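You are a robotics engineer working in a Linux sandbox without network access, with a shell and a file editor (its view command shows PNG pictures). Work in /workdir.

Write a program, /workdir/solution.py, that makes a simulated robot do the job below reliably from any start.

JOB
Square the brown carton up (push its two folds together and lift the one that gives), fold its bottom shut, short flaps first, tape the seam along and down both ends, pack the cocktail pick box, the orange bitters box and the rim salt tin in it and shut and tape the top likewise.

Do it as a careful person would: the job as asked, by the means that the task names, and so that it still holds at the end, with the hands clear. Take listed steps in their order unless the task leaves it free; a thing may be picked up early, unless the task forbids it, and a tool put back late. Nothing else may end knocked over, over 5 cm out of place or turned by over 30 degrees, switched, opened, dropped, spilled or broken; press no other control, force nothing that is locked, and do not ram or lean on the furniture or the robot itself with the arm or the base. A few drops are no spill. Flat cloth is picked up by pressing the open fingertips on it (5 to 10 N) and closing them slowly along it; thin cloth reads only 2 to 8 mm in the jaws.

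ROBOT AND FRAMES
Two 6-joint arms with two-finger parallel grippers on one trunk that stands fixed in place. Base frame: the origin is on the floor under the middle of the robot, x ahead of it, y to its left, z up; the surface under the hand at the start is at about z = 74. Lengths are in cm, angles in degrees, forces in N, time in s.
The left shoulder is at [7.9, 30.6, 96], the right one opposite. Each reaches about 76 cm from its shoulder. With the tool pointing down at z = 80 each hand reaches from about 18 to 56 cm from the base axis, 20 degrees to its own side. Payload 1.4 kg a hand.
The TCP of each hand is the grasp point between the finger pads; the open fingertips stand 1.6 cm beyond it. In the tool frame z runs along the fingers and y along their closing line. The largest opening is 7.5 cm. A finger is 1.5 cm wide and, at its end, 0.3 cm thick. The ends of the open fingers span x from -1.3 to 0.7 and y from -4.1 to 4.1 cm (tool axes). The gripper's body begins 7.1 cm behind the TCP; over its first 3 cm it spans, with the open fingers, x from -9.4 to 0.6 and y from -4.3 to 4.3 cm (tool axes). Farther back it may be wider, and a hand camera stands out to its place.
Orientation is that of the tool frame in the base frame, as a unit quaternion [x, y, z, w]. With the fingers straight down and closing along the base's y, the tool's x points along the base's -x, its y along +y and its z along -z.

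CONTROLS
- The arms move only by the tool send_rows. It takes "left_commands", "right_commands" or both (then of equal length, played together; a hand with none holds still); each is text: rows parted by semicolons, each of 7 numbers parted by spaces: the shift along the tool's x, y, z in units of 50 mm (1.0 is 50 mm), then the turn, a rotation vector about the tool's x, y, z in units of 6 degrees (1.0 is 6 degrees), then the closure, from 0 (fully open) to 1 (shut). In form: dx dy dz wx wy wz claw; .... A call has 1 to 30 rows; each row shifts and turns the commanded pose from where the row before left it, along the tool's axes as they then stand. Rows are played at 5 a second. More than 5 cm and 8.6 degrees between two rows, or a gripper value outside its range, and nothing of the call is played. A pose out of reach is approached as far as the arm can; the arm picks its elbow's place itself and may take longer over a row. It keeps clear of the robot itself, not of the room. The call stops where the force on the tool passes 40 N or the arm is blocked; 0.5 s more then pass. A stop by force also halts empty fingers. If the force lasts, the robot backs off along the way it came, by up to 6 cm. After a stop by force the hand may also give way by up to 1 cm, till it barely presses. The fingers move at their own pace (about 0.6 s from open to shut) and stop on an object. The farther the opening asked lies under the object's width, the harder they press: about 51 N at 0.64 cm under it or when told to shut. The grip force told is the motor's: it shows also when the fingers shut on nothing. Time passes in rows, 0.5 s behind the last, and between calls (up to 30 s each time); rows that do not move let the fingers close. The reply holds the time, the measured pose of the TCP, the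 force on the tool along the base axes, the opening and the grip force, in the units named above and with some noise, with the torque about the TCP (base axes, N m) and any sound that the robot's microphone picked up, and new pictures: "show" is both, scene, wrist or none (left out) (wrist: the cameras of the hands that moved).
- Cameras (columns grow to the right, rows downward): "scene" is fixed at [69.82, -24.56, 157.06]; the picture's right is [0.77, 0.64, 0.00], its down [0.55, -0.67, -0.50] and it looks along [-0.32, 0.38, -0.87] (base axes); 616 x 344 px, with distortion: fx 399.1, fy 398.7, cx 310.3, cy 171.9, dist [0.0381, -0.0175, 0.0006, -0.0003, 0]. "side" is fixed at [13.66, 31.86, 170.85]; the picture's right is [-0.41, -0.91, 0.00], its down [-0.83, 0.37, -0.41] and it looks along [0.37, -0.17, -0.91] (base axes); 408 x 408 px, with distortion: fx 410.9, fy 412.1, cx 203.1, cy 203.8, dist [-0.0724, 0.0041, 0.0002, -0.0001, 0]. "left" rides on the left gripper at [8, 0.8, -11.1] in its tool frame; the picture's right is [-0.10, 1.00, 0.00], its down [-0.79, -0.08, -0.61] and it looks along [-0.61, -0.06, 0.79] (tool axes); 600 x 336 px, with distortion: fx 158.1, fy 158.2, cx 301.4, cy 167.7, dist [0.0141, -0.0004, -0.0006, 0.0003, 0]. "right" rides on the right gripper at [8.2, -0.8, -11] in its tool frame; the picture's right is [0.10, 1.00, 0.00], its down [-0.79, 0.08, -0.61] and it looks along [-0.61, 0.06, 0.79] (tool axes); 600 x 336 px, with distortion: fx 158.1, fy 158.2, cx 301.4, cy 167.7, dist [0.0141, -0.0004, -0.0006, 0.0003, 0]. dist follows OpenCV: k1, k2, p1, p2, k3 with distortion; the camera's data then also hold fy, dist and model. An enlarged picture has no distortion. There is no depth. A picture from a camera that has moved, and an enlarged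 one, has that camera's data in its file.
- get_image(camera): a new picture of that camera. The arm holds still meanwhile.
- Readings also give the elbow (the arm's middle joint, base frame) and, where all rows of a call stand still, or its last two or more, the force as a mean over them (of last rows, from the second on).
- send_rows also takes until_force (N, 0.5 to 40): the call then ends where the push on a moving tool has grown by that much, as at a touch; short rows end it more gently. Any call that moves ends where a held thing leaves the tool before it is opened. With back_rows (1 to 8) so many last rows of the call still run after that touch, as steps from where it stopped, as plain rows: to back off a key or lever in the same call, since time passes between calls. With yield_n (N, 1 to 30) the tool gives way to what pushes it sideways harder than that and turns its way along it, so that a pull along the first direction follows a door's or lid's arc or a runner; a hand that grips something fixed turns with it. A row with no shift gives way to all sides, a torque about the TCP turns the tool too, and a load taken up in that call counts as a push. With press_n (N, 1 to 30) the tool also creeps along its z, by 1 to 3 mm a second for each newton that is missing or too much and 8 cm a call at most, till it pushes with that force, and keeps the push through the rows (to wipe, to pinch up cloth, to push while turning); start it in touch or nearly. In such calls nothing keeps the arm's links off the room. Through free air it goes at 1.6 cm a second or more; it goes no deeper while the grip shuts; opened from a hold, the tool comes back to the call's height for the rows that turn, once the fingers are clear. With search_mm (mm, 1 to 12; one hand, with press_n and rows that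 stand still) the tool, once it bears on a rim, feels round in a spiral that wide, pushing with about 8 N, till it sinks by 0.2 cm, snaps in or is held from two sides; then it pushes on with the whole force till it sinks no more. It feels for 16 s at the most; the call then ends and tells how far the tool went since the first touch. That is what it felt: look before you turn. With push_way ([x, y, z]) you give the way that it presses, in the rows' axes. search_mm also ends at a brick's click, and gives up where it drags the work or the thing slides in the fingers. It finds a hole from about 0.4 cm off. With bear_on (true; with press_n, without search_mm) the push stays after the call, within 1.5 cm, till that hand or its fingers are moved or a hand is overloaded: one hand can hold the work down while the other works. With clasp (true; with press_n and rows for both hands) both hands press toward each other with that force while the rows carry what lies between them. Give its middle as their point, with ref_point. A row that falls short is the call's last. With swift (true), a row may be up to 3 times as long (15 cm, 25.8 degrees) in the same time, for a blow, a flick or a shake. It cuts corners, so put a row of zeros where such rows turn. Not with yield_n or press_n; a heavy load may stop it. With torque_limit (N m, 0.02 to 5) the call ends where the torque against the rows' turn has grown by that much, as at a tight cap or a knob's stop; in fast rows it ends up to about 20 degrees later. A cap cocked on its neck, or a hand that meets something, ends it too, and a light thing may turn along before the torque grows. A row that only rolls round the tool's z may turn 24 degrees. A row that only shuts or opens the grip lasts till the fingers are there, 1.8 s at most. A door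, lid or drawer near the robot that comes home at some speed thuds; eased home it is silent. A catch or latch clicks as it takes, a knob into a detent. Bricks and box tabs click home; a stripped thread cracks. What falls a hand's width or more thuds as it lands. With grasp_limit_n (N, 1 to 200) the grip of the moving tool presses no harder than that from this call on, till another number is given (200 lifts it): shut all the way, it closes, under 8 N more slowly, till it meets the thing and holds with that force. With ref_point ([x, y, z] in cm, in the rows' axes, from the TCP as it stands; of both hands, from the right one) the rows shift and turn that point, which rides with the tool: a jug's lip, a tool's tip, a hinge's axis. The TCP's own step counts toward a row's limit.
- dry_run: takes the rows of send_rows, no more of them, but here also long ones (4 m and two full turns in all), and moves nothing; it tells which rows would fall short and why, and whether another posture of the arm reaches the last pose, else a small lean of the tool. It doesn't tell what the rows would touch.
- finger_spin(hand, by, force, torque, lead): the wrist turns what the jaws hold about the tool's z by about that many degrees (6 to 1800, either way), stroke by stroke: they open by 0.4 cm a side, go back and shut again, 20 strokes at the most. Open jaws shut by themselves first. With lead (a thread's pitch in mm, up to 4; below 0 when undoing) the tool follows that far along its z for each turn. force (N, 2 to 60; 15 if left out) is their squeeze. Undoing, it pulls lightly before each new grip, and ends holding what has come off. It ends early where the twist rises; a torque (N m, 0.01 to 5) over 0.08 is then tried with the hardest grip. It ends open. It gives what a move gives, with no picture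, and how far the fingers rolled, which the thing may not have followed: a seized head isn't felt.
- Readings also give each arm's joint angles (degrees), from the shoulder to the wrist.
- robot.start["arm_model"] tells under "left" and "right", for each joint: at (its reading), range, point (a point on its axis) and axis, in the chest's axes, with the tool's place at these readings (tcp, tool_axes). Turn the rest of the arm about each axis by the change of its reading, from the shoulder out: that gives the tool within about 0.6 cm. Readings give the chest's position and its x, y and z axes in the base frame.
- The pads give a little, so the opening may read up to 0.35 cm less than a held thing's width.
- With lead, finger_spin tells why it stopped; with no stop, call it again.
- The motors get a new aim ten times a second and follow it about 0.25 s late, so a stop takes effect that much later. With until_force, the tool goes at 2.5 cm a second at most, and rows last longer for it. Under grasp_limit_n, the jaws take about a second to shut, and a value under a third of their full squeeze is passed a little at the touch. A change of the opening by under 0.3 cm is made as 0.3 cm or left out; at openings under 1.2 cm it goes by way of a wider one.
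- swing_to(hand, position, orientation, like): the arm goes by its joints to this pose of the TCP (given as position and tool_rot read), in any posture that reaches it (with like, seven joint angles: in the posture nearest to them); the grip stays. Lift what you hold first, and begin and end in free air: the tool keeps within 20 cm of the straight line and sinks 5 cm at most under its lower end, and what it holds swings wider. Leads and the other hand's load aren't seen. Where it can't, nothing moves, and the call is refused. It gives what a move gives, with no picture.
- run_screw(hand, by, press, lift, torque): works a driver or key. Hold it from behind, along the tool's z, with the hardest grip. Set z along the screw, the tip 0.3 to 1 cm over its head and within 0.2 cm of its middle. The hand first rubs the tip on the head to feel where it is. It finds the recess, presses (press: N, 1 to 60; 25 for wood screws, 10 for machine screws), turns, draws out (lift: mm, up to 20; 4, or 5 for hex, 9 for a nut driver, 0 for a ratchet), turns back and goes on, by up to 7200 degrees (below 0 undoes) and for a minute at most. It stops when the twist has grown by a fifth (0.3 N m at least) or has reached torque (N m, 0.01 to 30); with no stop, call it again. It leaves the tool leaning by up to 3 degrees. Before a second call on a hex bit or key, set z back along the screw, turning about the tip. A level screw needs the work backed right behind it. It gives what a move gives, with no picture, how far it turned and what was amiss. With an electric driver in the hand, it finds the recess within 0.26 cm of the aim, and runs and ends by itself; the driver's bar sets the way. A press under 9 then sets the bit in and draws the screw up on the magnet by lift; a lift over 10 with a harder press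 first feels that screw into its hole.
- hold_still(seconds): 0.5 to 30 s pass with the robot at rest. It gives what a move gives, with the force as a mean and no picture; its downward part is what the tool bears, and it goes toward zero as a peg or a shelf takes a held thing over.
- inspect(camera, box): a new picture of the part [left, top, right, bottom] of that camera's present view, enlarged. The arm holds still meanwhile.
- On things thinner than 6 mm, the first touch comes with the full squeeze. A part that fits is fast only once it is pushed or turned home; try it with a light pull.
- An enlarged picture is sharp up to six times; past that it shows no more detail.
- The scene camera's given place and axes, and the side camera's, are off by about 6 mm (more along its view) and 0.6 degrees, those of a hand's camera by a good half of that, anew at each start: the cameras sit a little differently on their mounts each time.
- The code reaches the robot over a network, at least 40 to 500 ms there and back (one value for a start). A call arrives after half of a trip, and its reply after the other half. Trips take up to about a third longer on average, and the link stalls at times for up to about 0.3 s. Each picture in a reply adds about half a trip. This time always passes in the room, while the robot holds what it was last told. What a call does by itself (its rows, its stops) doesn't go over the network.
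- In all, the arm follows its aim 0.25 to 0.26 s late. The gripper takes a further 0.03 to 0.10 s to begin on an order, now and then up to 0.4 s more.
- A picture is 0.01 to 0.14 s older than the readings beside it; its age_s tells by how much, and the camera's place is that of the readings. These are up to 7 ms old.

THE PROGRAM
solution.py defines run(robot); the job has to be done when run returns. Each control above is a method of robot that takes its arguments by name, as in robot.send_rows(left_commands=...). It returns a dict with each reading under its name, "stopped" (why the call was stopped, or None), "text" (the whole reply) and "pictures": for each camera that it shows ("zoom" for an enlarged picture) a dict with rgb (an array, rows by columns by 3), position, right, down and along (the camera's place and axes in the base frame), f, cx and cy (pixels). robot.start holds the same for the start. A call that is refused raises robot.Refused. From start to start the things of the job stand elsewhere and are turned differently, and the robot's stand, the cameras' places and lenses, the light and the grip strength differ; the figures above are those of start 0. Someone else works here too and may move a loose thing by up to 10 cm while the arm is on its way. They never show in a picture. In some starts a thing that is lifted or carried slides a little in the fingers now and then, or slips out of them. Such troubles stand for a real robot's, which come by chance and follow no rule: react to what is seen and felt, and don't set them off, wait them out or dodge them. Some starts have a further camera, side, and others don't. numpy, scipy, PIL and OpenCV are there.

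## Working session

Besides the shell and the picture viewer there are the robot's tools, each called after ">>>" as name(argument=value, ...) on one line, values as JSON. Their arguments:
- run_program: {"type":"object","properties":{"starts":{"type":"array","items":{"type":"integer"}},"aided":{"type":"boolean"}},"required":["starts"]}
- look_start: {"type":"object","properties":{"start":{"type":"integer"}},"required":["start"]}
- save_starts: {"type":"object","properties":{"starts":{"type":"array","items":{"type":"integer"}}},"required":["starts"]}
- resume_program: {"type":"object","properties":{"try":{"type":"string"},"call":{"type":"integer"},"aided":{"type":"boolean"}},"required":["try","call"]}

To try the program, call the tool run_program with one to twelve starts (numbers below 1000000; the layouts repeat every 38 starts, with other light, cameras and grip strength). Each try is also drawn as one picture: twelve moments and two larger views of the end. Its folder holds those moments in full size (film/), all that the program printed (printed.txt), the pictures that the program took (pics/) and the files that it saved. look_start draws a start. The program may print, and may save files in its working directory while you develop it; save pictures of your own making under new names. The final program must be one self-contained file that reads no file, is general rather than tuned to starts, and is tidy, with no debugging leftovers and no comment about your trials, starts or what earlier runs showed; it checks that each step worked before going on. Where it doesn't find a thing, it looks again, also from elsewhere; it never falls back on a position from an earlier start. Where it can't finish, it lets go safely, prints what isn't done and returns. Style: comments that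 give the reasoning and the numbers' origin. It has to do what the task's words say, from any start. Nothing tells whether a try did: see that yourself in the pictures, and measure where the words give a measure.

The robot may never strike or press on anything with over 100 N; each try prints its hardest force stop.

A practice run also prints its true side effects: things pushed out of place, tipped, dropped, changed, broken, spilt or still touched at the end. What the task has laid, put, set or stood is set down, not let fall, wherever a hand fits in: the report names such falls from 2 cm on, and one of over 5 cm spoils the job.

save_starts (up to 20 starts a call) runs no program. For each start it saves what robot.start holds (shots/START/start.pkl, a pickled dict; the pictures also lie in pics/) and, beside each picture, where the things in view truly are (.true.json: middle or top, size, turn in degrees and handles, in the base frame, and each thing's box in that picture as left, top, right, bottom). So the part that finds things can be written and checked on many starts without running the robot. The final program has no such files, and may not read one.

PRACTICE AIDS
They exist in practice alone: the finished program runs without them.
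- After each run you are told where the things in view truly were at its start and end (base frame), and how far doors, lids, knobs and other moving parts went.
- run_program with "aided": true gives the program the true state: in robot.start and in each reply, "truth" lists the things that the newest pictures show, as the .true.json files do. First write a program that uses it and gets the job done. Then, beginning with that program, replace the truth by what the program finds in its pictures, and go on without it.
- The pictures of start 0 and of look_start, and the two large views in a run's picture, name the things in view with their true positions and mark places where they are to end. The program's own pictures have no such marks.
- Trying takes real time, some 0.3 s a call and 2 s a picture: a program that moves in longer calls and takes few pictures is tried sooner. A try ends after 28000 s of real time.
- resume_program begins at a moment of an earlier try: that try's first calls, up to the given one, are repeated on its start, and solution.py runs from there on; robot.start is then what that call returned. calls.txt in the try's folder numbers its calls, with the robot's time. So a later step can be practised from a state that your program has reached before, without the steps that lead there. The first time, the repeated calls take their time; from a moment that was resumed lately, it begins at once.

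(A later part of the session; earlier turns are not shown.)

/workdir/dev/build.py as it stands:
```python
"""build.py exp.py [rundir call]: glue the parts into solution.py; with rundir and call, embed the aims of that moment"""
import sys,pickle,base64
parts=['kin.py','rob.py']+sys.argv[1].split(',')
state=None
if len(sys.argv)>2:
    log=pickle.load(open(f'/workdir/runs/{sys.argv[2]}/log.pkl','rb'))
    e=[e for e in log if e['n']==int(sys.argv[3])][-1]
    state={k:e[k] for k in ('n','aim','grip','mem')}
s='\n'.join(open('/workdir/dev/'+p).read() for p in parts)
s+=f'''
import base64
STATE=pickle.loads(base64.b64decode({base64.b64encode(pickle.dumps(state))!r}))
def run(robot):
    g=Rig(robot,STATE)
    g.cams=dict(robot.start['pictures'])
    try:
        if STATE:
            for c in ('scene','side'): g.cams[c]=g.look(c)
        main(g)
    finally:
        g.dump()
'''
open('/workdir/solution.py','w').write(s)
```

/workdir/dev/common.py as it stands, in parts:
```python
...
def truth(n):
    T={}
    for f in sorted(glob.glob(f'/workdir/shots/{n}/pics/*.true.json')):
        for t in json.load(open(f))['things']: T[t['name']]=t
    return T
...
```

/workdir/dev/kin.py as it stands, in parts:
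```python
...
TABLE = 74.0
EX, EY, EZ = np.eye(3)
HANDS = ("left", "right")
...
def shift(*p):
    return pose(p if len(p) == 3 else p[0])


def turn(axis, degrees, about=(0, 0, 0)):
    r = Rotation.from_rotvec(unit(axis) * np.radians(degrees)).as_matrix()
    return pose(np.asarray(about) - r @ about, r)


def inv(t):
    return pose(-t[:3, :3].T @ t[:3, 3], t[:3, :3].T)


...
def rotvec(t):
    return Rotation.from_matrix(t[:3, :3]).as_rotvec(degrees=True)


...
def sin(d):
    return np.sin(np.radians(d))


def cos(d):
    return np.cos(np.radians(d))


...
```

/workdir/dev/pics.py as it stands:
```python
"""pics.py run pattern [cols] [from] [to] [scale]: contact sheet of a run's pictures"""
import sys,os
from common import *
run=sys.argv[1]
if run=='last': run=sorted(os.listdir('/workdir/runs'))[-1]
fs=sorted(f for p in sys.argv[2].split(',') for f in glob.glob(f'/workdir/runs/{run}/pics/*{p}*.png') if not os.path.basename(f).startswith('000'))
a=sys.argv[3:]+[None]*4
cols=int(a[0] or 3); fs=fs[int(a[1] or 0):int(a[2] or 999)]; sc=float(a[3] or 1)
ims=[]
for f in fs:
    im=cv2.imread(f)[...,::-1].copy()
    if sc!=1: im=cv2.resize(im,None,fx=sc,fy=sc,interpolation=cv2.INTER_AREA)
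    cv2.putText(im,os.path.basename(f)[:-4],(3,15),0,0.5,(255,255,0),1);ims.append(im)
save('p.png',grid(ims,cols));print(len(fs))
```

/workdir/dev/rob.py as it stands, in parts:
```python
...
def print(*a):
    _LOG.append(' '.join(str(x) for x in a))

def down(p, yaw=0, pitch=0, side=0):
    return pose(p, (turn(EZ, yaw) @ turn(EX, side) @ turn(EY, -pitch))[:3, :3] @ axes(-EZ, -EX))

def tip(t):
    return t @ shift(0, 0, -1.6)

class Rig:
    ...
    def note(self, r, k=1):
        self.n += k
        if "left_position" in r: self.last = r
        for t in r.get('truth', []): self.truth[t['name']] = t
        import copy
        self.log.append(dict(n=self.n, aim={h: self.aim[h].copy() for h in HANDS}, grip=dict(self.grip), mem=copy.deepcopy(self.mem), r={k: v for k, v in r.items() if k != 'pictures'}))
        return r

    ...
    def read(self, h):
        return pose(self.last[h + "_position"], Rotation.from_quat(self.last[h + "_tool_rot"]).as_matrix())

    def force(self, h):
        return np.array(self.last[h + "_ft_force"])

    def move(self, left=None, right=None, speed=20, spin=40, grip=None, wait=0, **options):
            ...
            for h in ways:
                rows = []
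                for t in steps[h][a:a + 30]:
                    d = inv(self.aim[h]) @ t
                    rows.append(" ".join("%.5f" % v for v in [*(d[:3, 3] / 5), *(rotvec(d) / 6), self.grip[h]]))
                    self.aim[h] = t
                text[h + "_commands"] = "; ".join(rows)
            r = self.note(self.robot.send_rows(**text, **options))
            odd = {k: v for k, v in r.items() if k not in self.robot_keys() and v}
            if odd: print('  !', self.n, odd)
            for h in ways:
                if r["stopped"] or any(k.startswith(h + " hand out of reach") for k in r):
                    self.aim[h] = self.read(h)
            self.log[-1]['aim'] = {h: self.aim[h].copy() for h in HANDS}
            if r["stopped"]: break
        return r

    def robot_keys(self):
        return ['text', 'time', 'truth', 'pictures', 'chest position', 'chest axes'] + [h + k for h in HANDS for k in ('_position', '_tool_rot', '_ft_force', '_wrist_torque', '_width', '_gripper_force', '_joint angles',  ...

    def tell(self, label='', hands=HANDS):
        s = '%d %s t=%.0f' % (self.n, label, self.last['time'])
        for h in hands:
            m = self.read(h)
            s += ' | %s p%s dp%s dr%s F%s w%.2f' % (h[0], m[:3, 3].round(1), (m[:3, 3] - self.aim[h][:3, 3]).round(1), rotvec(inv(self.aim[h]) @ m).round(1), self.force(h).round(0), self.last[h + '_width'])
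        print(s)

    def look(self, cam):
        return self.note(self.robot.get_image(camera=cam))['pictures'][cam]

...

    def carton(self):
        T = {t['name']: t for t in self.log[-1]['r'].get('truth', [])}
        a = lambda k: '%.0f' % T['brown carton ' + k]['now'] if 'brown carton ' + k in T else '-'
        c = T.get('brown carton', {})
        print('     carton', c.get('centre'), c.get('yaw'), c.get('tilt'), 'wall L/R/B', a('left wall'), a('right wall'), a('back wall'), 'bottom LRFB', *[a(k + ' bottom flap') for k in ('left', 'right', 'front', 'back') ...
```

```bash
cd /workdir/dev; ./L; cp ../runs/$(ls ../runs | tail -1)/film.png ../view/p.png
```

```text
/workdir/runs/005_start4
1  t=2 | l p[35.4 15.3 81.2] dp[-0.1  0.2  0.1] dr[-0.6 -0.   0.2] F[-2. -1.  2.] w0.00 | r p[ 38.5 -27.3  81. ] dp[ 0.1 -0.1 -0.1] dr[ 0.5 -0.1 -0.1] F[-2.  2.  2.] w0.00
2  t=4 | l p[36.3 14.3 76.2] dp[ 0.9 -0.2  0.8] dr[ 2.2 -1.3  2.7] F[-4.  3. 17.] w0.00 | r p[ 38.4 -26.9  75.4] dp[ 0.  -0.2 -0. ] dr[ 0.6  0.2 -0.2] F[-0.  0.  1.] w0.00
     carton [36.4, 1.4, 74.2] -86.0 0 wall L/R/B 2 2 178 bottom LRFB 0 -0 - 0 top 0 -0 0 0
3  t=6 | l p[35.9 12.8 76.1] dp[ 0.4 -0.5  0.8] dr[ 2.8 -0.3  3.2] F[-4. -2.  9.] w0.00 | r p[ 38.2 -25.6  75.2] dp[-0.1 -0.2 -0.2] dr[ 0.3  0.4 -0.1] F[ 2. -1. -2.] w0.00
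     carton [36.4, 1.4, 74.2] -86.0 0 wall L/R/B 2 2 178 bottom LRFB 0 -0 0 0 top 0 -0 0 0
4  t=7 | l p[35.9 12.6 76.1] dp[ 0.3 -0.4  0.7] dr[ 2.5 -0.4  2.6] F[-2. -3.  7.] w0.00 | r p[ 38.1 -25.   75.2] dp[-0.1 -0.3 -0.1] dr[ 0.4  0.3 -0. ] F[ 3. -3. -0.] w0.00
     carton [36.4, 1.6, 74.2] -86.0 0 wall L/R/B 2 2 178 bottom LRFB 0 -0 0 0 top 0 -0 0 0
5 a0 t=8 | l p[35.9 12.6 76.1] dp[ 0.3 -0.4  0.7] dr[ 2.5 -0.4  2.6] F[-1. -2.  7.] w0.00 | r p[ 38.1 -24.6  75.2] dp[-0.1 -0.4 -0.1] dr[0.6 0.4 0. ] F[ 3. -4.  1.] w0.00
     carton [36.4, 2.0, 74.2] -86.0 0 wall L/R/B 2 2 178 bottom LRFB 0 -0 0 0 top 0 -0 0 0
6 a4 t=9 | l p[35.9 12.6 76.1] dp[ 0.3 -0.4  0.7] dr[ 2.4 -0.3  2.7] F[-1. -1.  6.] w0.00 | r p[ 38.1 -24.1  76.1] dp[-0.1 -0.2 -0.3] dr[ 0.7  0.4 -0.2] F[ 2. -2. -2.] w0.00
     carton [36.3, 2.6, 74.4] -86.0 1 wall L/R/B 2 2 178 bottom LRFB 0 -0 0 0 top 0 -0 0 0
7 a10 t=11 | l p[35.9 12.6 76. ] dp[ 0.3 -0.4  0.7] dr[ 2.4 -0.3  2.7] F[-2. -1.  6.] w0.00 | r p[ 38.2 -23.6  77.4] dp[ 0.  -0.2 -0.3] dr[ 0.6  0.  -0.4] F[ 2. -0. -1.] w0.00
     carton [36.4, 2.7, 74.2] -86.0 0 wall L/R/B 2 2 178 bottom LRFB 0 -0 -0 0 top 0 -0 0 0
8 a20 t=12 | l p[35.9 12.6 76. ] dp[ 0.3 -0.4  0.7] dr[ 2.3 -0.3  2.7] F[-1. -2.  5.] w0.00 | r p[ 38.1 -22.6  79.6] dp[ 0.  -0.2 -0.3] dr[ 0.5  0.  -0.4] F[ 2. -1. -1.] w0.00
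     carton [36.4, 2.7, 74.2] -86.0 0 wall L/R/B 2 2 178 bottom LRFB 0 -0 -0 0 top 0 -0 0 0
9 a30 t=13 | l p[35.9 12.6 76. ] dp[ 0.3 -0.3  0.6] dr[ 2.3 -0.3  2.7] F[-1. -1.  5.] w0.00 | r p[ 37.8 -20.7  81.2] dp[-0.1 -0.1 -0.2] dr[ 0.4  0.3 -0. ] F[ 3. -1. -0.] w0.00
     carton [36.4, 2.7, 74.2] -86.0 0 wall L/R/B 2 2 178 bottom LRFB 0 -0 -0 0 top 0 -0 0 0
10 a45 t=15 | l p[35.9 12.5 76. ] dp[ 0.3 -0.4  0.6] dr[ 2.3 -0.3  2.5] F[-1. -1.  4.] w0.00 | r p[ 37.7 -18.1  82.9] dp[-0.1 -0.1 -0.2] dr[ 0.4  0.3 -0. ] F[ 2. -1. -2.] w0.00
     carton [36.4, 2.7, 74.2] -86.0 0 wall L/R/B 2 2 178 bottom LRFB 0 -0 -0 0 top 0 -0 0 0
11 a60 t=16 | l p[35.9 12.5 76. ] dp[ 0.3 -0.4  0.6] dr[ 2.3 -0.3  2.5] F[-1. -1.  4.] w0.00 | r p[ 37.6 -16.   84.7] dp[-0.  -0.2 -0.2] dr[ 0.5  0.1 -0.1] F[ 3. -1. -1.] w0.00
     carton [36.4, 2.7, 74.2] -86.0 0 wall L/R/B 2 2 178 bottom LRFB 0 -0 -0 0 top 0 -0 0 0
12 a75 t=18 | l p[35.9 12.5 76. ] dp[ 0.3 -0.4  0.6] dr[ 2.3 -0.3  2.5] F[-1. -2.  5.] w0.00 | r p[ 37.3 -13.3  85.9] dp[-0.1 -0.2 -0.1] dr[0.4 0.4 0. ] F[ 1. -0. -1.] w0.00
     carton [36.4, 2.7, 74.2] -86.0 0 wall L/R/B 2 2 178 bottom LRFB 0 -0 -0 0 top 0 -0 0 0
13 a90 t=19 | l p[35.9 12.6 75.9] dp[ 0.3 -0.4  0.6] dr[ 2.1 -0.5  2.4] F[-0. -2.  4.] w0.00 | r p[ 37.2 -10.4  86.3] dp[-0.1 -0.2 -0. ] dr[-0.1  0.2 -0. ] F[ 2.  0. -0.] w0.00
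     carton [36.4, 2.7, 74.2] -86.0 0 wall L/R/B 2 2 178 bottom LRFB 0 -0 -0 0 top 0 -0 0 0
14 a75 t=21 | l p[35.9 12.6 75.9] dp[ 0.3 -0.4  0.5] dr[ 2.1 -0.5  2.4] F[-1. -0.  4.] w0.00 | r p[ 37.5 -13.2  86. ] dp[ 0.1 -0.1 -0. ] dr[ 0.3 -0.2  0. ] F[-2.  1.  1.] w0.00
     carton [36.4, 2.7, 74.2] -86.0 0 wall L/R/B 2 2 178 bottom LRFB 0 -0 -0 0 top 0 -0 0 0
15 a60 t=22 | l p[35.9 12.6 75.9] dp[ 0.3 -0.4  0.5] dr[ 2.  -0.4  2.4] F[-2. -2.  4.] w0.00 | r p[ 37.7 -15.8  84.9] dp[ 0.1 -0.1  0. ] dr[ 0.5 -0.2  0. ] F[-2.  0. -0.] w0.00
     carton [36.4, 2.7, 74.2] -86.0 0 wall L/R/B 2 2 178 bottom LRFB 0 -0 -0 0 top 0 -0 0 0
16 a45 t=24 | l p[35.9 12.6 75.9] dp[ 0.3 -0.4  0.5] dr[ 2.  -0.4  2.4] F[-1. -2.  4.] w0.00 | r p[ 37.8 -18.1  83.2] dp[ 0.1 -0.1  0. ] dr[ 0.5 -0.2  0. ] F[-1. -0.  1.] w0.00
     carton [36.4, 2.7, 74.2] -86.0 0 wall L/R/B 2 2 178 bottom LRFB 0 -0 -0 0 top 0 -0 0 0
17 a75 t=26 | l p[35.9 12.6 75.9] dp[ 0.3 -0.4  0.5] dr[ 1.9 -0.4  2.3] F[-1. -2.  4.] w0.00 | r p[ 37.4 -13.2  85.8] dp[-0.1 -0.1 -0.2] dr[0.3 0.4 0. ] F[ 1.  0. -1.] w0.00
     carton [36.4, 2.7, 74.2] -86.0 0 wall L/R/B 2 2 178 bottom LRFB 0 -0 -0 0 top 0 -0 0 0
18 a105 t=28 | l p[35.9 12.6 75.9] dp[ 0.3 -0.4  0.5] dr[ 1.9 -0.4  2.3] F[-0. -1.  4.] w0.00 | r p[37.  -7.5 86. ] dp[-0.1 -0.  -0. ] dr[-0.3  0.3 -0.1] F[ 1. -0. -0.] w0.00
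     carton [36.4, 2.7, 74.2] -86.0 0 wall L/R/B 2 2 178 bottom LRFB 0 -0 -0 0 top 0 -0 0 0
19 a120 t=29 | l p[35.9 12.6 75.8] dp[ 0.3 -0.4  0.5] dr[ 1.8 -0.5  2.2] F[-1. -2.  3.] w0.00 | r p[36.7 -4.8 85. ] dp[-0.1 -0.   0.1] dr[-0.2  0.2 -0.3] F[-1. -0.  1.] w0.00
     carton [36.4, 2.7, 74.2] -86.0 0 wall L/R/B 2 2 178 bottom LRFB 0 -0 -0 0 top 0 -0 0 0
20 a130 t=30 | l p[35.9 12.6 75.8] dp[ 0.3 -0.4  0.5] dr[ 1.8 -0.5  2.2] F[-0. -2.  4.] w0.00 | r p[36.6 -3.2 83.9] dp[-0.2 -0.   0.1] dr[-0.2  0.3 -0.1] F[-1. -0.  0.] w0.00
     carton [36.4, 2.7, 74.2] -86.0 0 wall L/R/B 2 2 178 bottom LRFB 0 -0 -0 0 top 0 -0 0 0
21 a100 t=32 | l p[35.9 12.6 75.8] dp[ 0.3 -0.4  0.5] dr[ 1.8 -0.5  2.2] F[ 0. -1.  3.] w0.00 | r p[37.1 -8.5 86. ] dp[ 0.  -0.1 -0.3] dr[ 0.6 -0.1  0.2] F[-0.  0. -0.] w0.00
     carton [36.4, 2.7, 74.2] -86.0 0 wall L/R/B 2 2 178 bottom LRFB 0 -0 -0 0 top 0 -0 0 0
22 a80 t=34 | l p[35.9 12.6 75.8] dp[ 0.3 -0.4  0.5] dr[ 1.8 -0.5  2.2] F[ 0. -0.  3.] w0.00 | r p[ 37.4 -12.3  86.1] dp[ 0.1 -0.1 -0.1] dr[ 0.6 -0.2  0.1] F[-2. -0.  1.] w0.00
     carton [36.4, 2.7, 74.2] -86.0 0 wall L/R/B 2 2 178 bottom LRFB 0 -0 -0 0 top 0 -0 0 0
23 a60 t=36 | l p[35.9 12.6 75.8] dp[ 0.3 -0.3  0.4] dr[ 1.8 -0.5  2.1] F[-1. -1.  4.] w0.00 | r p[ 37.7 -15.8  84.8] dp[ 0.1 -0.1 -0.1] dr[ 0.6 -0.2  0.1] F[-4.  0.  1.] w0.00
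     carton [36.4, 2.7, 74.2] -86.0 0 wall L/R/B 2 2 178 bottom LRFB 0 -0 -0 0 top 0 -0 0 0
     carton [36.4, 2.7, 74.2] -86.0 0 wall L/R/B 2 2 178 bottom LRFB 0 -0 -0 0 top 0 -0 0 0
```

View /workdir/view/p.png

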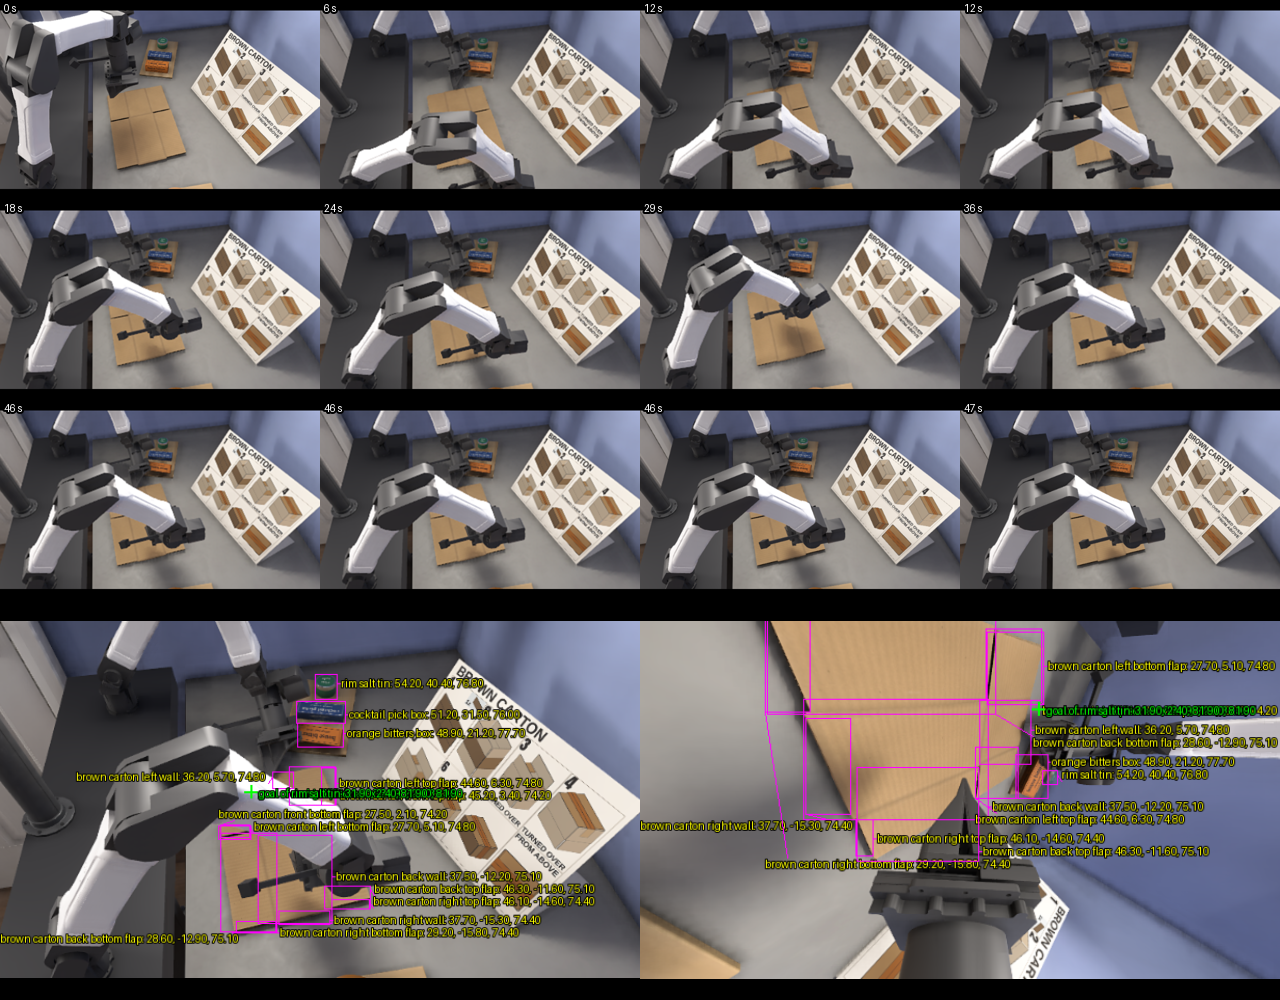

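```bash
cd /workdir/dev; python3 - <<'E'
s=open('rob.py').read()
a=s.index("    def tell(");b=s.index("    def look(")
s=s[:a]+'''    def tell(self, label='', hands=HANDS, c=False):
        s = '%d %s' % (self.n, label)
        f = lambda v, k='%.1f': ' '.join(k % x for x in v)
        for h in hands:
            m = self.read(h)
            s += ' |%s d %s r%.0f F %s w%.1f' % (h[0], f(m[:3, 3] - self.aim[h][:3, 3]), np.linalg.norm(rotvec(inv(self.aim[h]) @ m)), f(self.force(h), '%.0f'), self.last[h + '_width'])
        print(s + (' ' + self.carton(False) if c else ''))

'''+s[b:]
a=s.index("    def carton(")
s=s[:a]+'''    def carton(self, show=True):
        T = {t['name']: t for t in self.log[-1]['r'].get('truth', [])}
        a = lambda k: '%d' % round(T['brown carton ' + k]['now']) if 'brown carton ' + k in T else '-'
        c = T.get('brown carton', {})
        s = ' '.join(str(x) for x in ['|C', *c.get('centre', []), 'y', c.get('yaw'), 't', c.get('tilt'), 'W', a('left wall'), a('right wall'), a('back wall'), 'b', *[a(k + ' bottom flap') for k in ('left', 'right', 'front', 'back')], 't', *[a(k + ' top flap') for k in ('left', 'right', 'front', 'back')]])
        if show: print(s)
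        return s
'''
open('rob.py','w').write(s)
E
cat > F <<'E'
#!/bin/bash
# log + pictures of the last run
cd /workdir/dev; ./L; if [ -z "$1" ]; then python3 -c "
import cv2,os
d='/workdir/runs/'+sorted(os.listdir('/workdir/runs'))[-1]
cv2.imwrite('/workdir/view/p.png',cv2.imread(d+'/film.png')[:600])"; else python3 pics.py last "$@"; fi
E
chmod +x F
cat > e2.py <<'E'
def main(g):
    c = g.truth['brown carton']
    F = shift(c['centre'][0], c['centre'][1], TABLE) @ turn(EZ, c['yaw'] + 90)
    g.mem['F'] = F
    Lp = lambda y, z, s=15: F @ tip(down((0, y, z), side=-s))
    Rp = lambda y, z, s=25: F @ tip(down((0, y, z), side=s))
    g.move(left=Lp(12.5, 6), right=Rp(-27.5, 6), grip={'left': 1, 'right': 1})
    g.move(left=Lp(12, .0), right=Rp(-27, .2), speed=8, wait=2); g.tell(c=1)
    g.move(left=Lp(10.5, .0), right=Rp(-25.7, .2), speed=3, wait=2); g.tell(c=1)
    g.move(left=Lp(9, .0), right=Rp(-24.5, .2), speed=3, wait=2); g.tell(c=1)
    g.move(left=Lp(8, .0), right=Rp(-24.5, .2), speed=3, wait=2); g.tell(c=1)
    for r, a, sh in [(14, 4, 2.5), (14, 10, 2.5), (14, 20, 2.5), (13, 30, 3), (11, 45, 4), (11, 60, 5), (11, 75, 6), (11, 90, 7), (11, 60, 7), (11, 45, 7), (11, 75, 7), (11, 105, 7), (11, 120, 7), (11, 130, 7), (11, 100, 7), (11, 70, 7)]:
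        g.move(left=Lp(10.5 - sh, 0.1, max(15, min(50, a - 40))), right=Rp(-10.5 - (sh - 2.5) - r * cos(a), .3 + r * sin(a), min(25 + a / 2, 55)), speed=5, wait=1); g.tell('a%d' % a, c=1)
    g.note(g.robot.hold_still(seconds=10)); g.carton()
    g.look('scene')
E
python3 build.py e2.py
```

```text
(no output)
```

>>> run_program(starts=[21], aided=true)

```text
start 21: the program ran to its end; ended at 45 s after 23 calls; force stops 9, the hardest at 63 N; side effects: none; picture: runs/006_start21/film.png
truly, at the start (base frame, cm): brown carton middle [34.8, 12.3, 74.2], turned -90.0 degrees; cocktail pick box middle [43.9, 40.0, 76.0], turned -80.0 degrees; brown carton inside top [30.3, 12.3, 81.8], turned -90.0 degrees; orange bitters box middle [52.8, 41.5, 76.9], turned -80.0 degrees; rim salt tin middle [34.7, 38.4, 76.8], turned -80.0 degrees; brown carton back bottom flap middle [25.9, -2.7, 75.1], turned to 0.0 degrees (shut 90.0, open 0.0); brown carton back wall middle [34.8, -2.7, 75.1], turned to 178.0 degrees (shut 90.0, open 0.0); brown carton front bottom flap middle [25.9, 12.3, 74.2], turned to 0.0 degrees (shut 90.0, open 0.0); brown carton left bottom flap middle [26.3, 15.3, 74.8], turned to 0.0 degrees (shut 90.0, open 0.0); brown carton left wall middle [34.8, 15.3, 74.8], turned to 2.0 degrees (shut 90.0, open 0.0); brown carton back top flap middle [43.7, -2.7, 75.1], turned to 0.0 degrees (shut 90.0, open 0.0); brown carton front top flap middle [43.7, 12.3, 74.2], turned to 0.0 degrees (shut 90.0, open 0.0); brown carton left top flap middle [43.3, 15.3, 74.8], turned to 0.0 degrees (shut 90.0, open 0.0); red tape gun middle [37.3, -28.9, 77.8], turned 0.0 degrees; tape gun board middle [37.8, -29.2, 74.4], turned -90.0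 degrees; gift board middle [43.4, 39.9, 74.4], turned -80.0 degrees
truly, at the end (base frame, cm): brown carton middle [34.7, 10.9, 74.2], turned -90.0 degrees; cocktail pick box middle [43.9, 40.0, 76.0], turned -80.0 degrees; brown carton inside top [30.2, 10.9, 81.8], turned -90.0 degrees; orange bitters box middle [52.8, 41.5, 76.9], turned -80.0 degrees; rim salt tin middle [34.7, 38.4, 76.8], turned -80.0 degrees; brown carton left wall middle [34.7, 13.9, 74.8], turned to 2.0 degrees (shut 90.0, open 0.0); brown carton back wall middle [34.8, -4.1, 75.1], turned to 178.0 degrees (shut 90.0, open 0.0); brown carton left bottom flap middle [26.2, 13.9, 74.8], turned to 0.0 degrees (shut 90.0, open 0.0); brown carton back bottom flap middle [25.9, -4.1, 75.1], turned to 0.0 degrees (shut 90.0, open 0.0); brown carton left top flap middle [43.2, 14.0, 74.8], turned to 0.0 degrees (shut 90.0, open 0.0); brown carton back top flap middle [43.7, -4.0, 75.1], turned to 0.0 degrees (shut 90.0, open 0.0); brown carton front bottom flap middle [25.8, 10.9, 74.2], turned to 0.0 degrees (shut 90.0, open 0.0); brown carton front top flap middle [43.6, 11.0, 74.2], turned to 0.0 degrees (shut 90.0, open 0.0); gift board middle [43.4, 39.9, 74.4], turned -80.0 degrees; red tape gun middle [37.3, -28.9, 77.8], turned 0.0 degrees; tape gun board middle [37.8, -29.2, 74.4], turned -90.0 degrees
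truly, parts that move: brown carton back bottom flap turns from 90 (shut) to 0 (open) degrees: 0 at the start, 0 to 0 on the way, 0 at the end; brown carton back wall turns from 90 (shut) to 0 (open) degrees: 178 at the start, 178 to 178 on the way, 178 at the end; brown carton front bottom flap turns from 90 (shut) to 0 (open) degrees: 0 at the start, 0 to 0 on the way, 0 at the end; brown carton left bottom flap turns from 90 (shut) to 0 (open) degrees: 0 at the start, 0 to 0 on the way, 0 at the end; brown carton left wall turns from 90 (shut) to 0 (open) degrees: 2 at the start, 2 to 2 on the way, 2 at the end; brown carton back top flap turns from 90 (shut) to 0 (open) degrees: 0 at the start, 0 to 0 on the way, 0 at the end; brown carton front top flap turns from 90 (shut) to 0 (open) degrees: 0 at the start, 0 to 0 on the way, 0 at the end; brown carton left top flap turns from 90 (shut) to 0 (open) degrees: 0 at the start, 0 to 0 on the way, 0 at the end
```

```bash
/workdir/dev/F
```

```text
/workdir/runs/006_start21
2  |l d -0.0 0.2 0.1 r1 F -0 3 4 w0.0 |r d -0.1 -0.0 0.2 r0 F -0 0 1 w0.0 |C 34.8 12.3 74.2 y -90.0 t 0 W 2 - 178 b 0 - 0 0 t 0 - 0 0
3  |l d -0.1 1.4 0.1 r4 F 1 8 12 w0.0 |r d -0.2 -0.1 0.0 r0 F -1 -0 1 w0.0 |C 34.8 12.3 74.2 y -90.0 t 0 W 2 - 178 b 0 - 0 0 t 0 - 0 0
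4  |l d -0.2 2.7 -0.0 r8 F 2 13 19 w0.0 |r d -0.2 -0.1 0.0 r0 F -1 -1 0 w0.0 |C 34.9 13.2 74.2 y -90.0 t 0 W 2 - 178 b 0 - 0 0 t 0 - 0 0
5  |l d -0.2 3.6 -0.0 r10 F 3 15 20 w0.0 |r d -0.2 -0.1 0.0 r0 F -2 -0 0 w0.0 |C 34.9 13.2 74.2 y -90.0 t 0 W 2 - 178 b 0 - 0 0 t 0 - 0 0
6 a4 |l d -0.2 3.3 -0.1 r10 F 2 12 13 w0.0 |r d -0.1 -0.1 -0.2 r1 F 0 0 -0 w0.0 |C 34.9 13.4 74.2 y -90.0 t 0 W 2 - 178 b 0 - 0 0 t 0 - 0 0
7 a10 |l d -0.2 3.2 -0.1 r10 F 2 11 13 w0.0 |r d 0.0 -0.0 -0.2 r0 F -0 0 -1 w0.0 |C 34.9 13.4 74.2 y -90.0 t 0 W 2 - 178 b 0 - 0 0 t 0 - 0 0
8 a20 |l d -0.2 3.2 -0.1 r10 F 2 11 13 w0.0 |r d 0.1 -0.1 -0.2 r0 F 2 -0 -2 w0.0 |C 34.9 13.4 74.2 y -90.0 t 0 W 2 - 178 b 0 - 0 0 t 0 - 0 0
9 a30 |l d -0.2 3.6 -0.1 r10 F 2 14 16 w0.0 |r d -0.0 -0.1 -0.4 r0 F 0 -0 -1 w0.0 |C 34.9 13.4 74.2 y -90.0 t 0 W 2 - 178 b 0 - 0 0 t 0 - 0 0
10 a45 |l d -0.3 3.7 -0.1 r11 F 2 14 14 w0.0 |r d -0.0 -0.3 -0.2 r0 F 1 -0 1 w0.0 |C 34.8 12.6 74.2 y -90.0 t 0 W 2 - 178 b 0 - 0 0 t 0 - 0 0
11 a60 |l d -0.4 4.6 -0.1 r14 F 4 15 26 w0.0 |r d 0.0 -0.3 -0.3 r1 F 1 0 -1 w0.0 |C 34.8 12.6 74.2 y -90.0 t 0 W 2 - 178 b 0 - 0 0 t 0 - 0 0
  ! 12 {'stopped': 'stopped in row 3 (left hand): the force on the tool passed its limit at 60 N (the readings are from after the stop); the commanded pose is now the measured one', 'stops so far': '1, the hardest at 60 N', 'stopped in row 3 (left hand)': 'the
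12 a75 |l d 0.0 0.0 0.0 r0 F 2 2 17 w0.0 |r d 0.0 0.0 0.0 r0 F 0 0 -1 w0.0 |C 34.8 11.9 74.2 y -90.0 t 0 W 2 - 178 b 0 - 0 0 t 0 - 0 0
  ! 13 {'stopped': 'stopped in row 5 (left hand): the force on the tool passed its limit at 48 N (the readings are from after the stop); the commanded pose is now the measured one', 'stops so far': '2, the hardest at 60 N', 'stopped in row 5 (left hand)': 'the
13 a90 |l d 0.0 0.0 0.0 r0 F 3 3 16 w0.0 |r d 0.0 0.0 0.0 r0 F -0 0 -0 w0.0 |C 34.8 11.9 74.2 y -90.0 t 0 W 2 - 178 b 0 - 0 0 t 0 - 0 0
  ! 14 {'stopped': 'stopped in row 7 (left hand): the force on the tool passed its limit at 41 N (the readings are from after the stop); the commanded pose is now the measured one', 'stops so far': '3, the hardest at 60 N', 'stopped in row 7 (left hand)': 'the
14 a60 |l d 0.0 0.0 0.0 r0 F 4 0 12 w0.0 |r d 0.0 0.0 0.0 r0 F 2 -0 -0 w0.0 |C 34.8 11.9 74.2 y -90.0 t 0 W 2 - 178 b 0 - 0 0 t 0 - 0 0
  ! 15 {'stops so far': '3, the hardest at 60 N'}
15 a45 |l d -0.7 5.2 -0.2 r15 F 4 22 25 w0.0 |r d -0.0 0.1 0.1 r1 F -1 1 1 w0.0 |C 34.7 11.3 74.2 y -90.0 t 0 W 2 - 178 b 0 - 0 0 t 0 - 0 0
  ! 16 {'stopped': 'stopped in row 3 (left hand): the force on the tool passed its limit at 41 N (the readings are from after the stop); the commanded pose is now the measured one', 'stops so far': '4, the hardest at 60 N', 'stopped in row 3 (left hand)': 'the
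16 a75 |l d 0.0 0.0 0.0 r0 F 0 2 6 w0.0 |r d 0.0 0.0 0.0 r0 F -1 -1 1 w0.0 |C 34.7 10.9 74.2 y -90.0 t 0 W 2 - 178 b 0 - 0 0 t 0 - 0 0
  ! 17 {'stopped': 'stopped in row 6 (left hand): the force on the tool passed its limit at 55 N (the readings are from after the stop); the commanded pose is now the measured one', 'stops so far': '5, the hardest at 60 N', 'stopped in row 6 (left hand)': 'the
17 a105 |l d 0.0 0.0 0.0 r0 F 4 4 17 w0.0 |r d 0.0 0.0 0.0 r0 F -0 0 0 w0.0 |C 34.7 10.9 74.2 y -90.0 t 0 W 2 - 178 b 0 - 0 0 t 0 - 0 0
  ! 18 {'stopped': 'stopped in row 5 (left hand): the force on the tool passed its limit at 54 N (the readings are from after the stop); the commanded pose is now the measured one', 'stops so far': '6, the hardest at 60 N', 'stopped in row 5 (left hand)': 'the
18 a120 |l d 0.0 0.0 0.0 r0 F 3 5 16 w0.0 |r d 0.0 0.0 0.0 r0 F 2 1 -1 w0.0 |C 34.7 10.9 74.2 y -90.0 t 0 W 2 - 178 b 0 - 0 0 t 0 - 0 0
  ! 19 {'stopped': 'stopped in row 5 (left hand): the force on the tool passed its limit at 63 N (the readings are from after the stop); the commanded pose is now the measured one', 'stops so far': '7, the hardest at 63 N', 'stopped in row 5 (left hand)': 'the
19 a130 |l d 0.0 0.0 0.0 r0 F 4 6 16 w0.0 |r d 0.0 0.0 0.0 r0 F 2 1 -2 w0.0 |C 34.7 10.9 74.2 y -90.0 t 0 W 2 - 178 b 0 - 0 0 t 0 - 0 0
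  ! 20 {'stopped': 'stopped in row 4 (left hand): the force on the tool passed its limit at 60 N (the readings are from after the stop); the commanded pose is now the measured one', 'stops so far': '8, the hardest at 63 N', 'stopped in row 4 (left hand)': 'the
20 a100 |l d 0.0 0.0 0.0 r0 F 3 7 16 w0.0 |r d 0.0 0.0 0.0 r0 F 0 0 -0 w0.0 |C 34.7 10.9 74.2 y -90.0 t 0 W 2 - 178 b 0 - 0 0 t 0 - 0 0
  ! 21 {'stopped': 'stopped in row 4 (left hand): the force on the tool passed its limit at 46 N (the readings are from after the stop); the commanded pose is now the measured one', 'stops so far': '9, the hardest at 63 N', 'stopped in row 4 (left hand)': 'the
21 a70 |l d 0.0 0.0 0.0 r0 F 3 3 11 w0.0 |r d 0.0 0.0 0.0 r0 F -1 -1 1 w0.0 |C 34.7 10.9 74.2 y -90.0 t 0 W 2 - 178 b 0 - 0 0 t 0 - 0 0
|C 34.7 10.9 74.2 y -90.0 t 0 W 2 - 178 b 0 - 0 0 t 0 - 0 0
```

View /workdir/view/p.png

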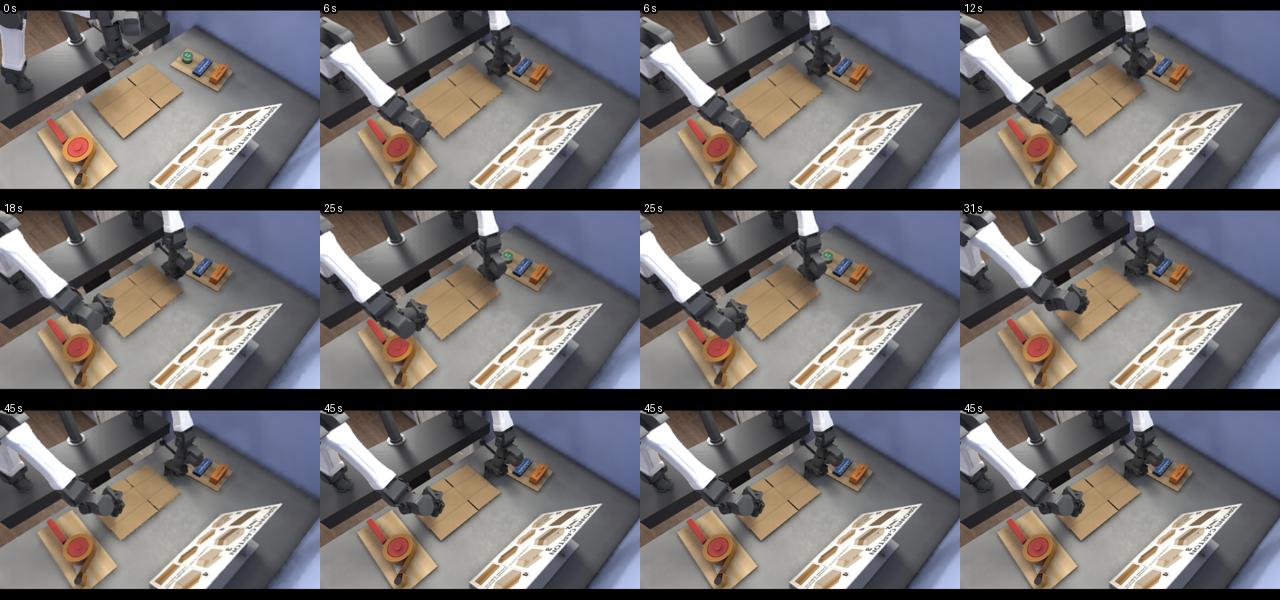

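```bash
cd /workdir/dev; python3 - <<'E'
s=open('rob.py').read()
s=s.replace("if k not in self.robot_keys() and v}","if k not in self.robot_keys() and v and not k.startswith('stopped in') and k != 'stops so far'}")
s=s.replace("print('  !', self.n, odd)","print('  !', self.n, str(odd).replace('the force on the tool', 'F').replace(', approached as far as the arm can', '')[:150])")
open('rob.py','w').write(s)
E
cat > e2.py <<'E'
def main(g):
    c = g.truth['brown carton']
    F = shift(c['centre'][0], c['centre'][1], TABLE) @ turn(EZ, c['yaw'] + 90)
    g.mem['F'] = F
    Lp = lambda y, z, s=25: F @ tip(down((0, y, z), side=-s))
    Rp = lambda y, z, s=25: F @ tip(down((0, y, z), side=s))
    g.move(left=Lp(11.5, 6), right=Rp(-27.5, 6), grip={'left': 1, 'right': 1})
    g.move(left=Lp(11.2, .0), right=Rp(-27, .5), speed=8, wait=2); g.tell(c=1)
    for y in (-24.5, -23.5, -22.5):
        g.move(right=Rp(y, .5), speed=3, wait=2); g.tell(c=1)
    for r, a in [(12.5, 4), (12.5, 10), (12.5, 20), (12.5, 30), (12, 45), (11, 60), (11, 75), (11, 90), (11, 60), (11, 45), (11, 75), (11, 105), (11, 120), (11, 130), (11, 100), (11, 70)]:
        g.move(right=Rp(-10. - r * cos(a), .5 + r * sin(a), min(25 + a / 2, 55)), speed=5, wait=1); g.tell('a%d' % a, c=1)
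    g.note(g.robot.hold_still(seconds=10)); g.carton()
E
python3 build.py e2.py
```

```text
(no output)
```

>>> run_program(starts=[21], aided=true)

```text
start 21: the program ran to its end; ended at 49 s after 22 calls; force stops 1, the hardest at 41 N; side effects: none; picture: runs/007_start21/film.png
truly, at the start (base frame, cm): brown carton middle [34.8, 12.3, 74.2], turned -90.0 degrees; cocktail pick box middle [43.9, 40.0, 76.0], turned -80.0 degrees; brown carton inside top [30.3, 12.3, 81.8], turned -90.0 degrees; orange bitters box middle [52.8, 41.5, 76.9], turned -80.0 degrees; rim salt tin middle [34.7, 38.4, 76.8], turned -80.0 degrees; brown carton back bottom flap middle [25.9, -2.7, 75.1], turned to 0.0 degrees (shut 90.0, open 0.0); brown carton back wall middle [34.8, -2.7, 75.1], turned to 178.0 degrees (shut 90.0, open 0.0); brown carton front bottom flap middle [25.9, 12.3, 74.2], turned to 0.0 degrees (shut 90.0, open 0.0); brown carton left bottom flap middle [26.3, 15.3, 74.8], turned to 0.0 degrees (shut 90.0, open 0.0); brown carton left wall middle [34.8, 15.3, 74.8], turned to 2.0 degrees (shut 90.0, open 0.0); brown carton back top flap middle [43.7, -2.7, 75.1], turned to 0.0 degrees (shut 90.0, open 0.0); brown carton front top flap middle [43.7, 12.3, 74.2], turned to 0.0 degrees (shut 90.0, open 0.0); brown carton left top flap middle [43.3, 15.3, 74.8], turned to 0.0 degrees (shut 90.0, open 0.0); red tape gun middle [37.3, -28.9, 77.8], turned 0.0 degrees; tape gun board middle [37.8, -29.2, 74.4], turned -90.0 degrees; gift board middle [43.4, 39.9, 74.4], turned -80.0 degrees
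truly, at the end (base frame, cm): brown carton middle [34.6, 14.9, 74.2], turned -93.0 degrees; cocktail pick box middle [43.9, 40.0, 76.0], turned -80.0 degrees; brown carton inside top [30.1, 15.1, 81.8], turned -93.0 degrees; orange bitters box middle [52.8, 41.5, 76.9], turned -80.0 degrees; rim salt tin middle [34.7, 38.4, 76.8], turned -80.0 degrees; brown carton left wall middle [34.7, 17.9, 74.8], turned to 2.0 degrees (shut 90.0, open 0.0); brown carton left bottom flap middle [26.2, 18.3, 74.8], turned to 0.2 degrees (shut 90.0, open 0.0); brown carton left top flap middle [43.2, 17.5, 74.8], turned to 0.1 degrees (shut 90.0, open 0.0); brown carton back wall middle [33.9, -0.1, 75.1], turned to 178.0 degrees (shut 90.0, open 0.0); brown carton right wall middle [33.7, -3.1, 74.4], turned to 2.0 degrees (shut 90.0, open 0.0); brown carton back top flap middle [42.7, -0.5, 75.1], turned to -0.4 degrees (shut 90.0, open 0.0); brown carton front bottom flap middle [25.7, 15.3, 74.2], turned to 0.0 degrees (shut 90.0, open 0.0); brown carton right top flap middle [42.2, -3.5, 74.5], turned to 0.4 degrees (shut 90.0, open 0.0); brown carton front top flap middle [43.4, 14.5, 74.2], turned to 0.1 degrees (shut 90.0, open 0.0); brown carton back bottom flap middle [25.0, 0.4, 75.1], turned to 0.2 degrees (shut 90.0, open 0.0); brown carton right bottom flap middle [25.2, -2.7, 74.4], turned to 0.1 degrees (shut 90.0, open 0.0)
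truly, parts that move: brown carton back bottom flap turns from 90 (shut) to 0 (open) degrees: 0 at the start, 0 to 0.2 on the way, 0.2 at the end; brown carton back wall turns from 90 (shut) to 0 (open) degrees: 178 at the start, 178 to 178 on the way, 178 at the end; brown carton front bottom flap turns from 90 (shut) to 0 (open) degrees: 0 at the start, 0 to 0 on the way, 0 at the end; brown carton left bottom flap turns from 90 (shut) to 0 (open) degrees: 0 at the start, 0 to 0.2 on the way, 0.2 at the end; brown carton left wall turns from 90 (shut) to 0 (open) degrees: 2 at the start, 2 to 2 on the way, 2 at the end; brown carton back top flap turns from 90 (shut) to 0 (open) degrees: 0 at the start, -0.4 to 0 on the way, -0.4 at the end; brown carton front top flap turns from 90 (shut) to 0 (open) degrees: 0 at the start, 0 to 0.1 on the way, 0.1 at the end; brown carton left top flap turns from 90 (shut) to 0 (open) degrees: 0 at the start, 0 to 0.1 on the way, 0.1 at the end
```

```bash
/workdir/dev/F
```

```text
/workdir/runs/007_start21
2  |l d 0.0 0.2 0.3 r1 F 2 4 9 w0.0 |r d -0.1 -0.1 0.1 r0 F 0 0 1 w0.0 |C 34.8 12.3 74.2 y -90.0 t 0 W 2 - 178 b 0 - 0 0 t 0 - 0 0
3  |l d 0.0 0.2 0.3 r1 F 2 3 9 w0.0 |r d -0.2 -0.1 0.0 r0 F -2 -2 1 w0.0 |C 34.9 13.2 74.2 y -90.0 t 0 W 2 - 178 b 0 - 0 0 t 0 - 0 0
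4  |l d 0.0 0.3 0.3 r1 F 2 3 9 w0.0 |r d -0.3 -0.8 -0.2 r2 F -2 -4 3 w0.0 |C 34.9 13.4 74.2 y -91.0 t 0 W 2 - 178 b 0 - 0 0 t 0 - 0 0
5  |l d 0.0 0.3 0.3 r1 F 2 5 9 w0.0 |r d -0.4 -1.6 -0.5 r4 F -1 -9 6 w0.0 |C 34.9 13.5 74.4 y -91.0 t 1 W 2 - 178 b 0 - 0 0 t 0 - 0 0
6 a4 |l d 0.0 0.3 0.3 r1 F 2 3 8 w0.0 |r d -0.3 -1.6 -0.9 r5 F 2 -5 -2 w0.0 |C 34.9 13.5 74.5 y -91.0 t 1 W 2 - 178 b 0 - 0 0 t 0 - 0 0
7 a10 |l d 0.0 0.3 0.3 r1 F 2 3 9 w0.0 |r d -0.5 -1.7 -1.1 r6 F 2 -6 -2 w0.0 |C 34.8 13.5 74.8 y -91.0 t 1 W 2 - 178 b 0 - 0 0 t 0 - 0 0
8 a20 |l d 0.0 0.3 0.3 r1 F 2 3 9 w0.0 |r d -0.4 -2.1 -1.3 r7 F -2 -9 -1 w0.0 |C 34.9 13.5 75.3 y -91.0 t 4 W 2 - 178 b 0 - 0 0 t 0 - 0 0
9 a30 |l d 0.0 0.3 0.3 r1 F 1 4 8 w0.0 |r d -0.3 -2.7 -1.8 r9 F 2 -12 -1 w0.0 |C 34.9 13.6 75.7 y -91.0 t 7 W 2 - 178 b 0 - 0 0 t 0 - 0 0
10 a45 |l d 0.0 0.6 0.2 r1 F 2 7 13 w0.0 |r d -0.7 -4.3 -3.4 r15 F -1 -24 1 w0.0 |C 34.8 13.9 75.8 y -91.0 t 7 W 2 - 178 b 0 - 0 0 t 0 - 0 0
  ! 11 {'stopped': 'stopped in row 4 (right hand): F passed its limit at 41 N (the readings are from after the stop); the commanded pose is now the measured 
11 a60 |l d 0.0 1.7 0.3 r4 F -0 4 7 w0.0 |r d 0.0 0.0 0.0 r0 F -0 -0 -0 w0.0 |C 34.6 14.9 74.2 y -93.0 t 0 W 2 - 178 b 0 - 0 0 t 0 - 0 0
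12 a75 |l d 0.0 1.7 0.3 r4 F 1 2 5 w0.0 |r d 0.6 0.4 1.0 r3 F 1 -0 -0 w0.0 |C 34.6 14.9 74.2 y -93.0 t 0 W 2 - 178 b 0 - 0 0 t 0 - 0 0
13 a90 |l d 0.0 1.7 0.3 r4 F 0 2 6 w0.0 |r d 0.3 0.5 1.4 r3 F -2 -2 1 w0.0 |C 34.6 14.9 74.2 y -93.0 t 0 W 2 - 178 b 0 - 0 0 t 0 - 0 0
14 a60 |l d 0.0 1.7 0.3 r4 F 1 4 5 w0.0 |r d 0.6 0.6 0.9 r3 F -1 -0 1 w0.0 |C 34.6 14.9 74.2 y -93.0 t 0 W 2 - 178 b 0 - 0 0 t 0 - 0 0
15 a45 |l d 0.0 1.7 0.3 r4 F 1 2 6 w0.0 |r d 0.3 0.8 0.9 r4 F -1 1 0 w0.0 |C 34.6 14.9 74.2 y -93.0 t 0 W 2 - 178 b 0 - 0 0 t 0 - 0 0
16 a75 |l d 0.0 1.7 0.3 r4 F 0 2 6 w0.0 |r d 0.5 0.6 0.9 r3 F -1 -0 1 w0.0 |C 34.6 14.9 74.2 y -93.0 t 0 W 2 - 178 b 0 - 0 0 t 0 - 0 0
17 a105 |l d 0.0 1.7 0.3 r4 F 1 2 6 w0.0 |r d 0.2 0.2 1.4 r3 F -2 -1 2 w0.0 |C 34.6 14.9 74.2 y -93.0 t 0 W 2 - 178 b 0 - 0 0 t 0 - 0 0
18 a120 |l d 0.0 1.7 0.3 r4 F 1 2 6 w0.0 |r d 0.3 0.3 1.4 r3 F -3 -2 1 w0.0 |C 34.6 14.9 74.2 y -93.0 t 0 W 2 - 178 b 0 - 0 0 t 0 - 0 0
19 a130 |l d 0.0 1.7 0.3 r4 F 1 3 6 w0.0 |r d 0.2 0.4 1.7 r3 F -2 -2 1 w0.0 |C 34.6 14.9 74.2 y -93.0 t 0 W 2 - 178 b 0 - 0 0 t 0 - 0 0
20 a100 |l d 0.0 1.7 0.3 r4 F 1 3 6 w0.0 |r d 0.6 0.4 1.2 r3 F 2 2 -1 w0.0 |C 34.6 14.9 74.2 y -93.0 t 0 W 2 - 178 b 0 - 0 0 t 0 - 0 0
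21 a70 |l d 0.0 1.7 0.3 r4 F 1 2 5 w0.0 |r d 0.5 0.5 1.0 r3 F 2 1 -1 w0.0 |C 34.6 14.9 74.2 y -93.0 t 0 W 2 - 178 b 0 - 0 0 t 0 - 0 0
|C 34.6 14.9 74.2 y -93.0 t 0 W 2 - 178 b 0 - 0 0 t 0 - 0 0
```

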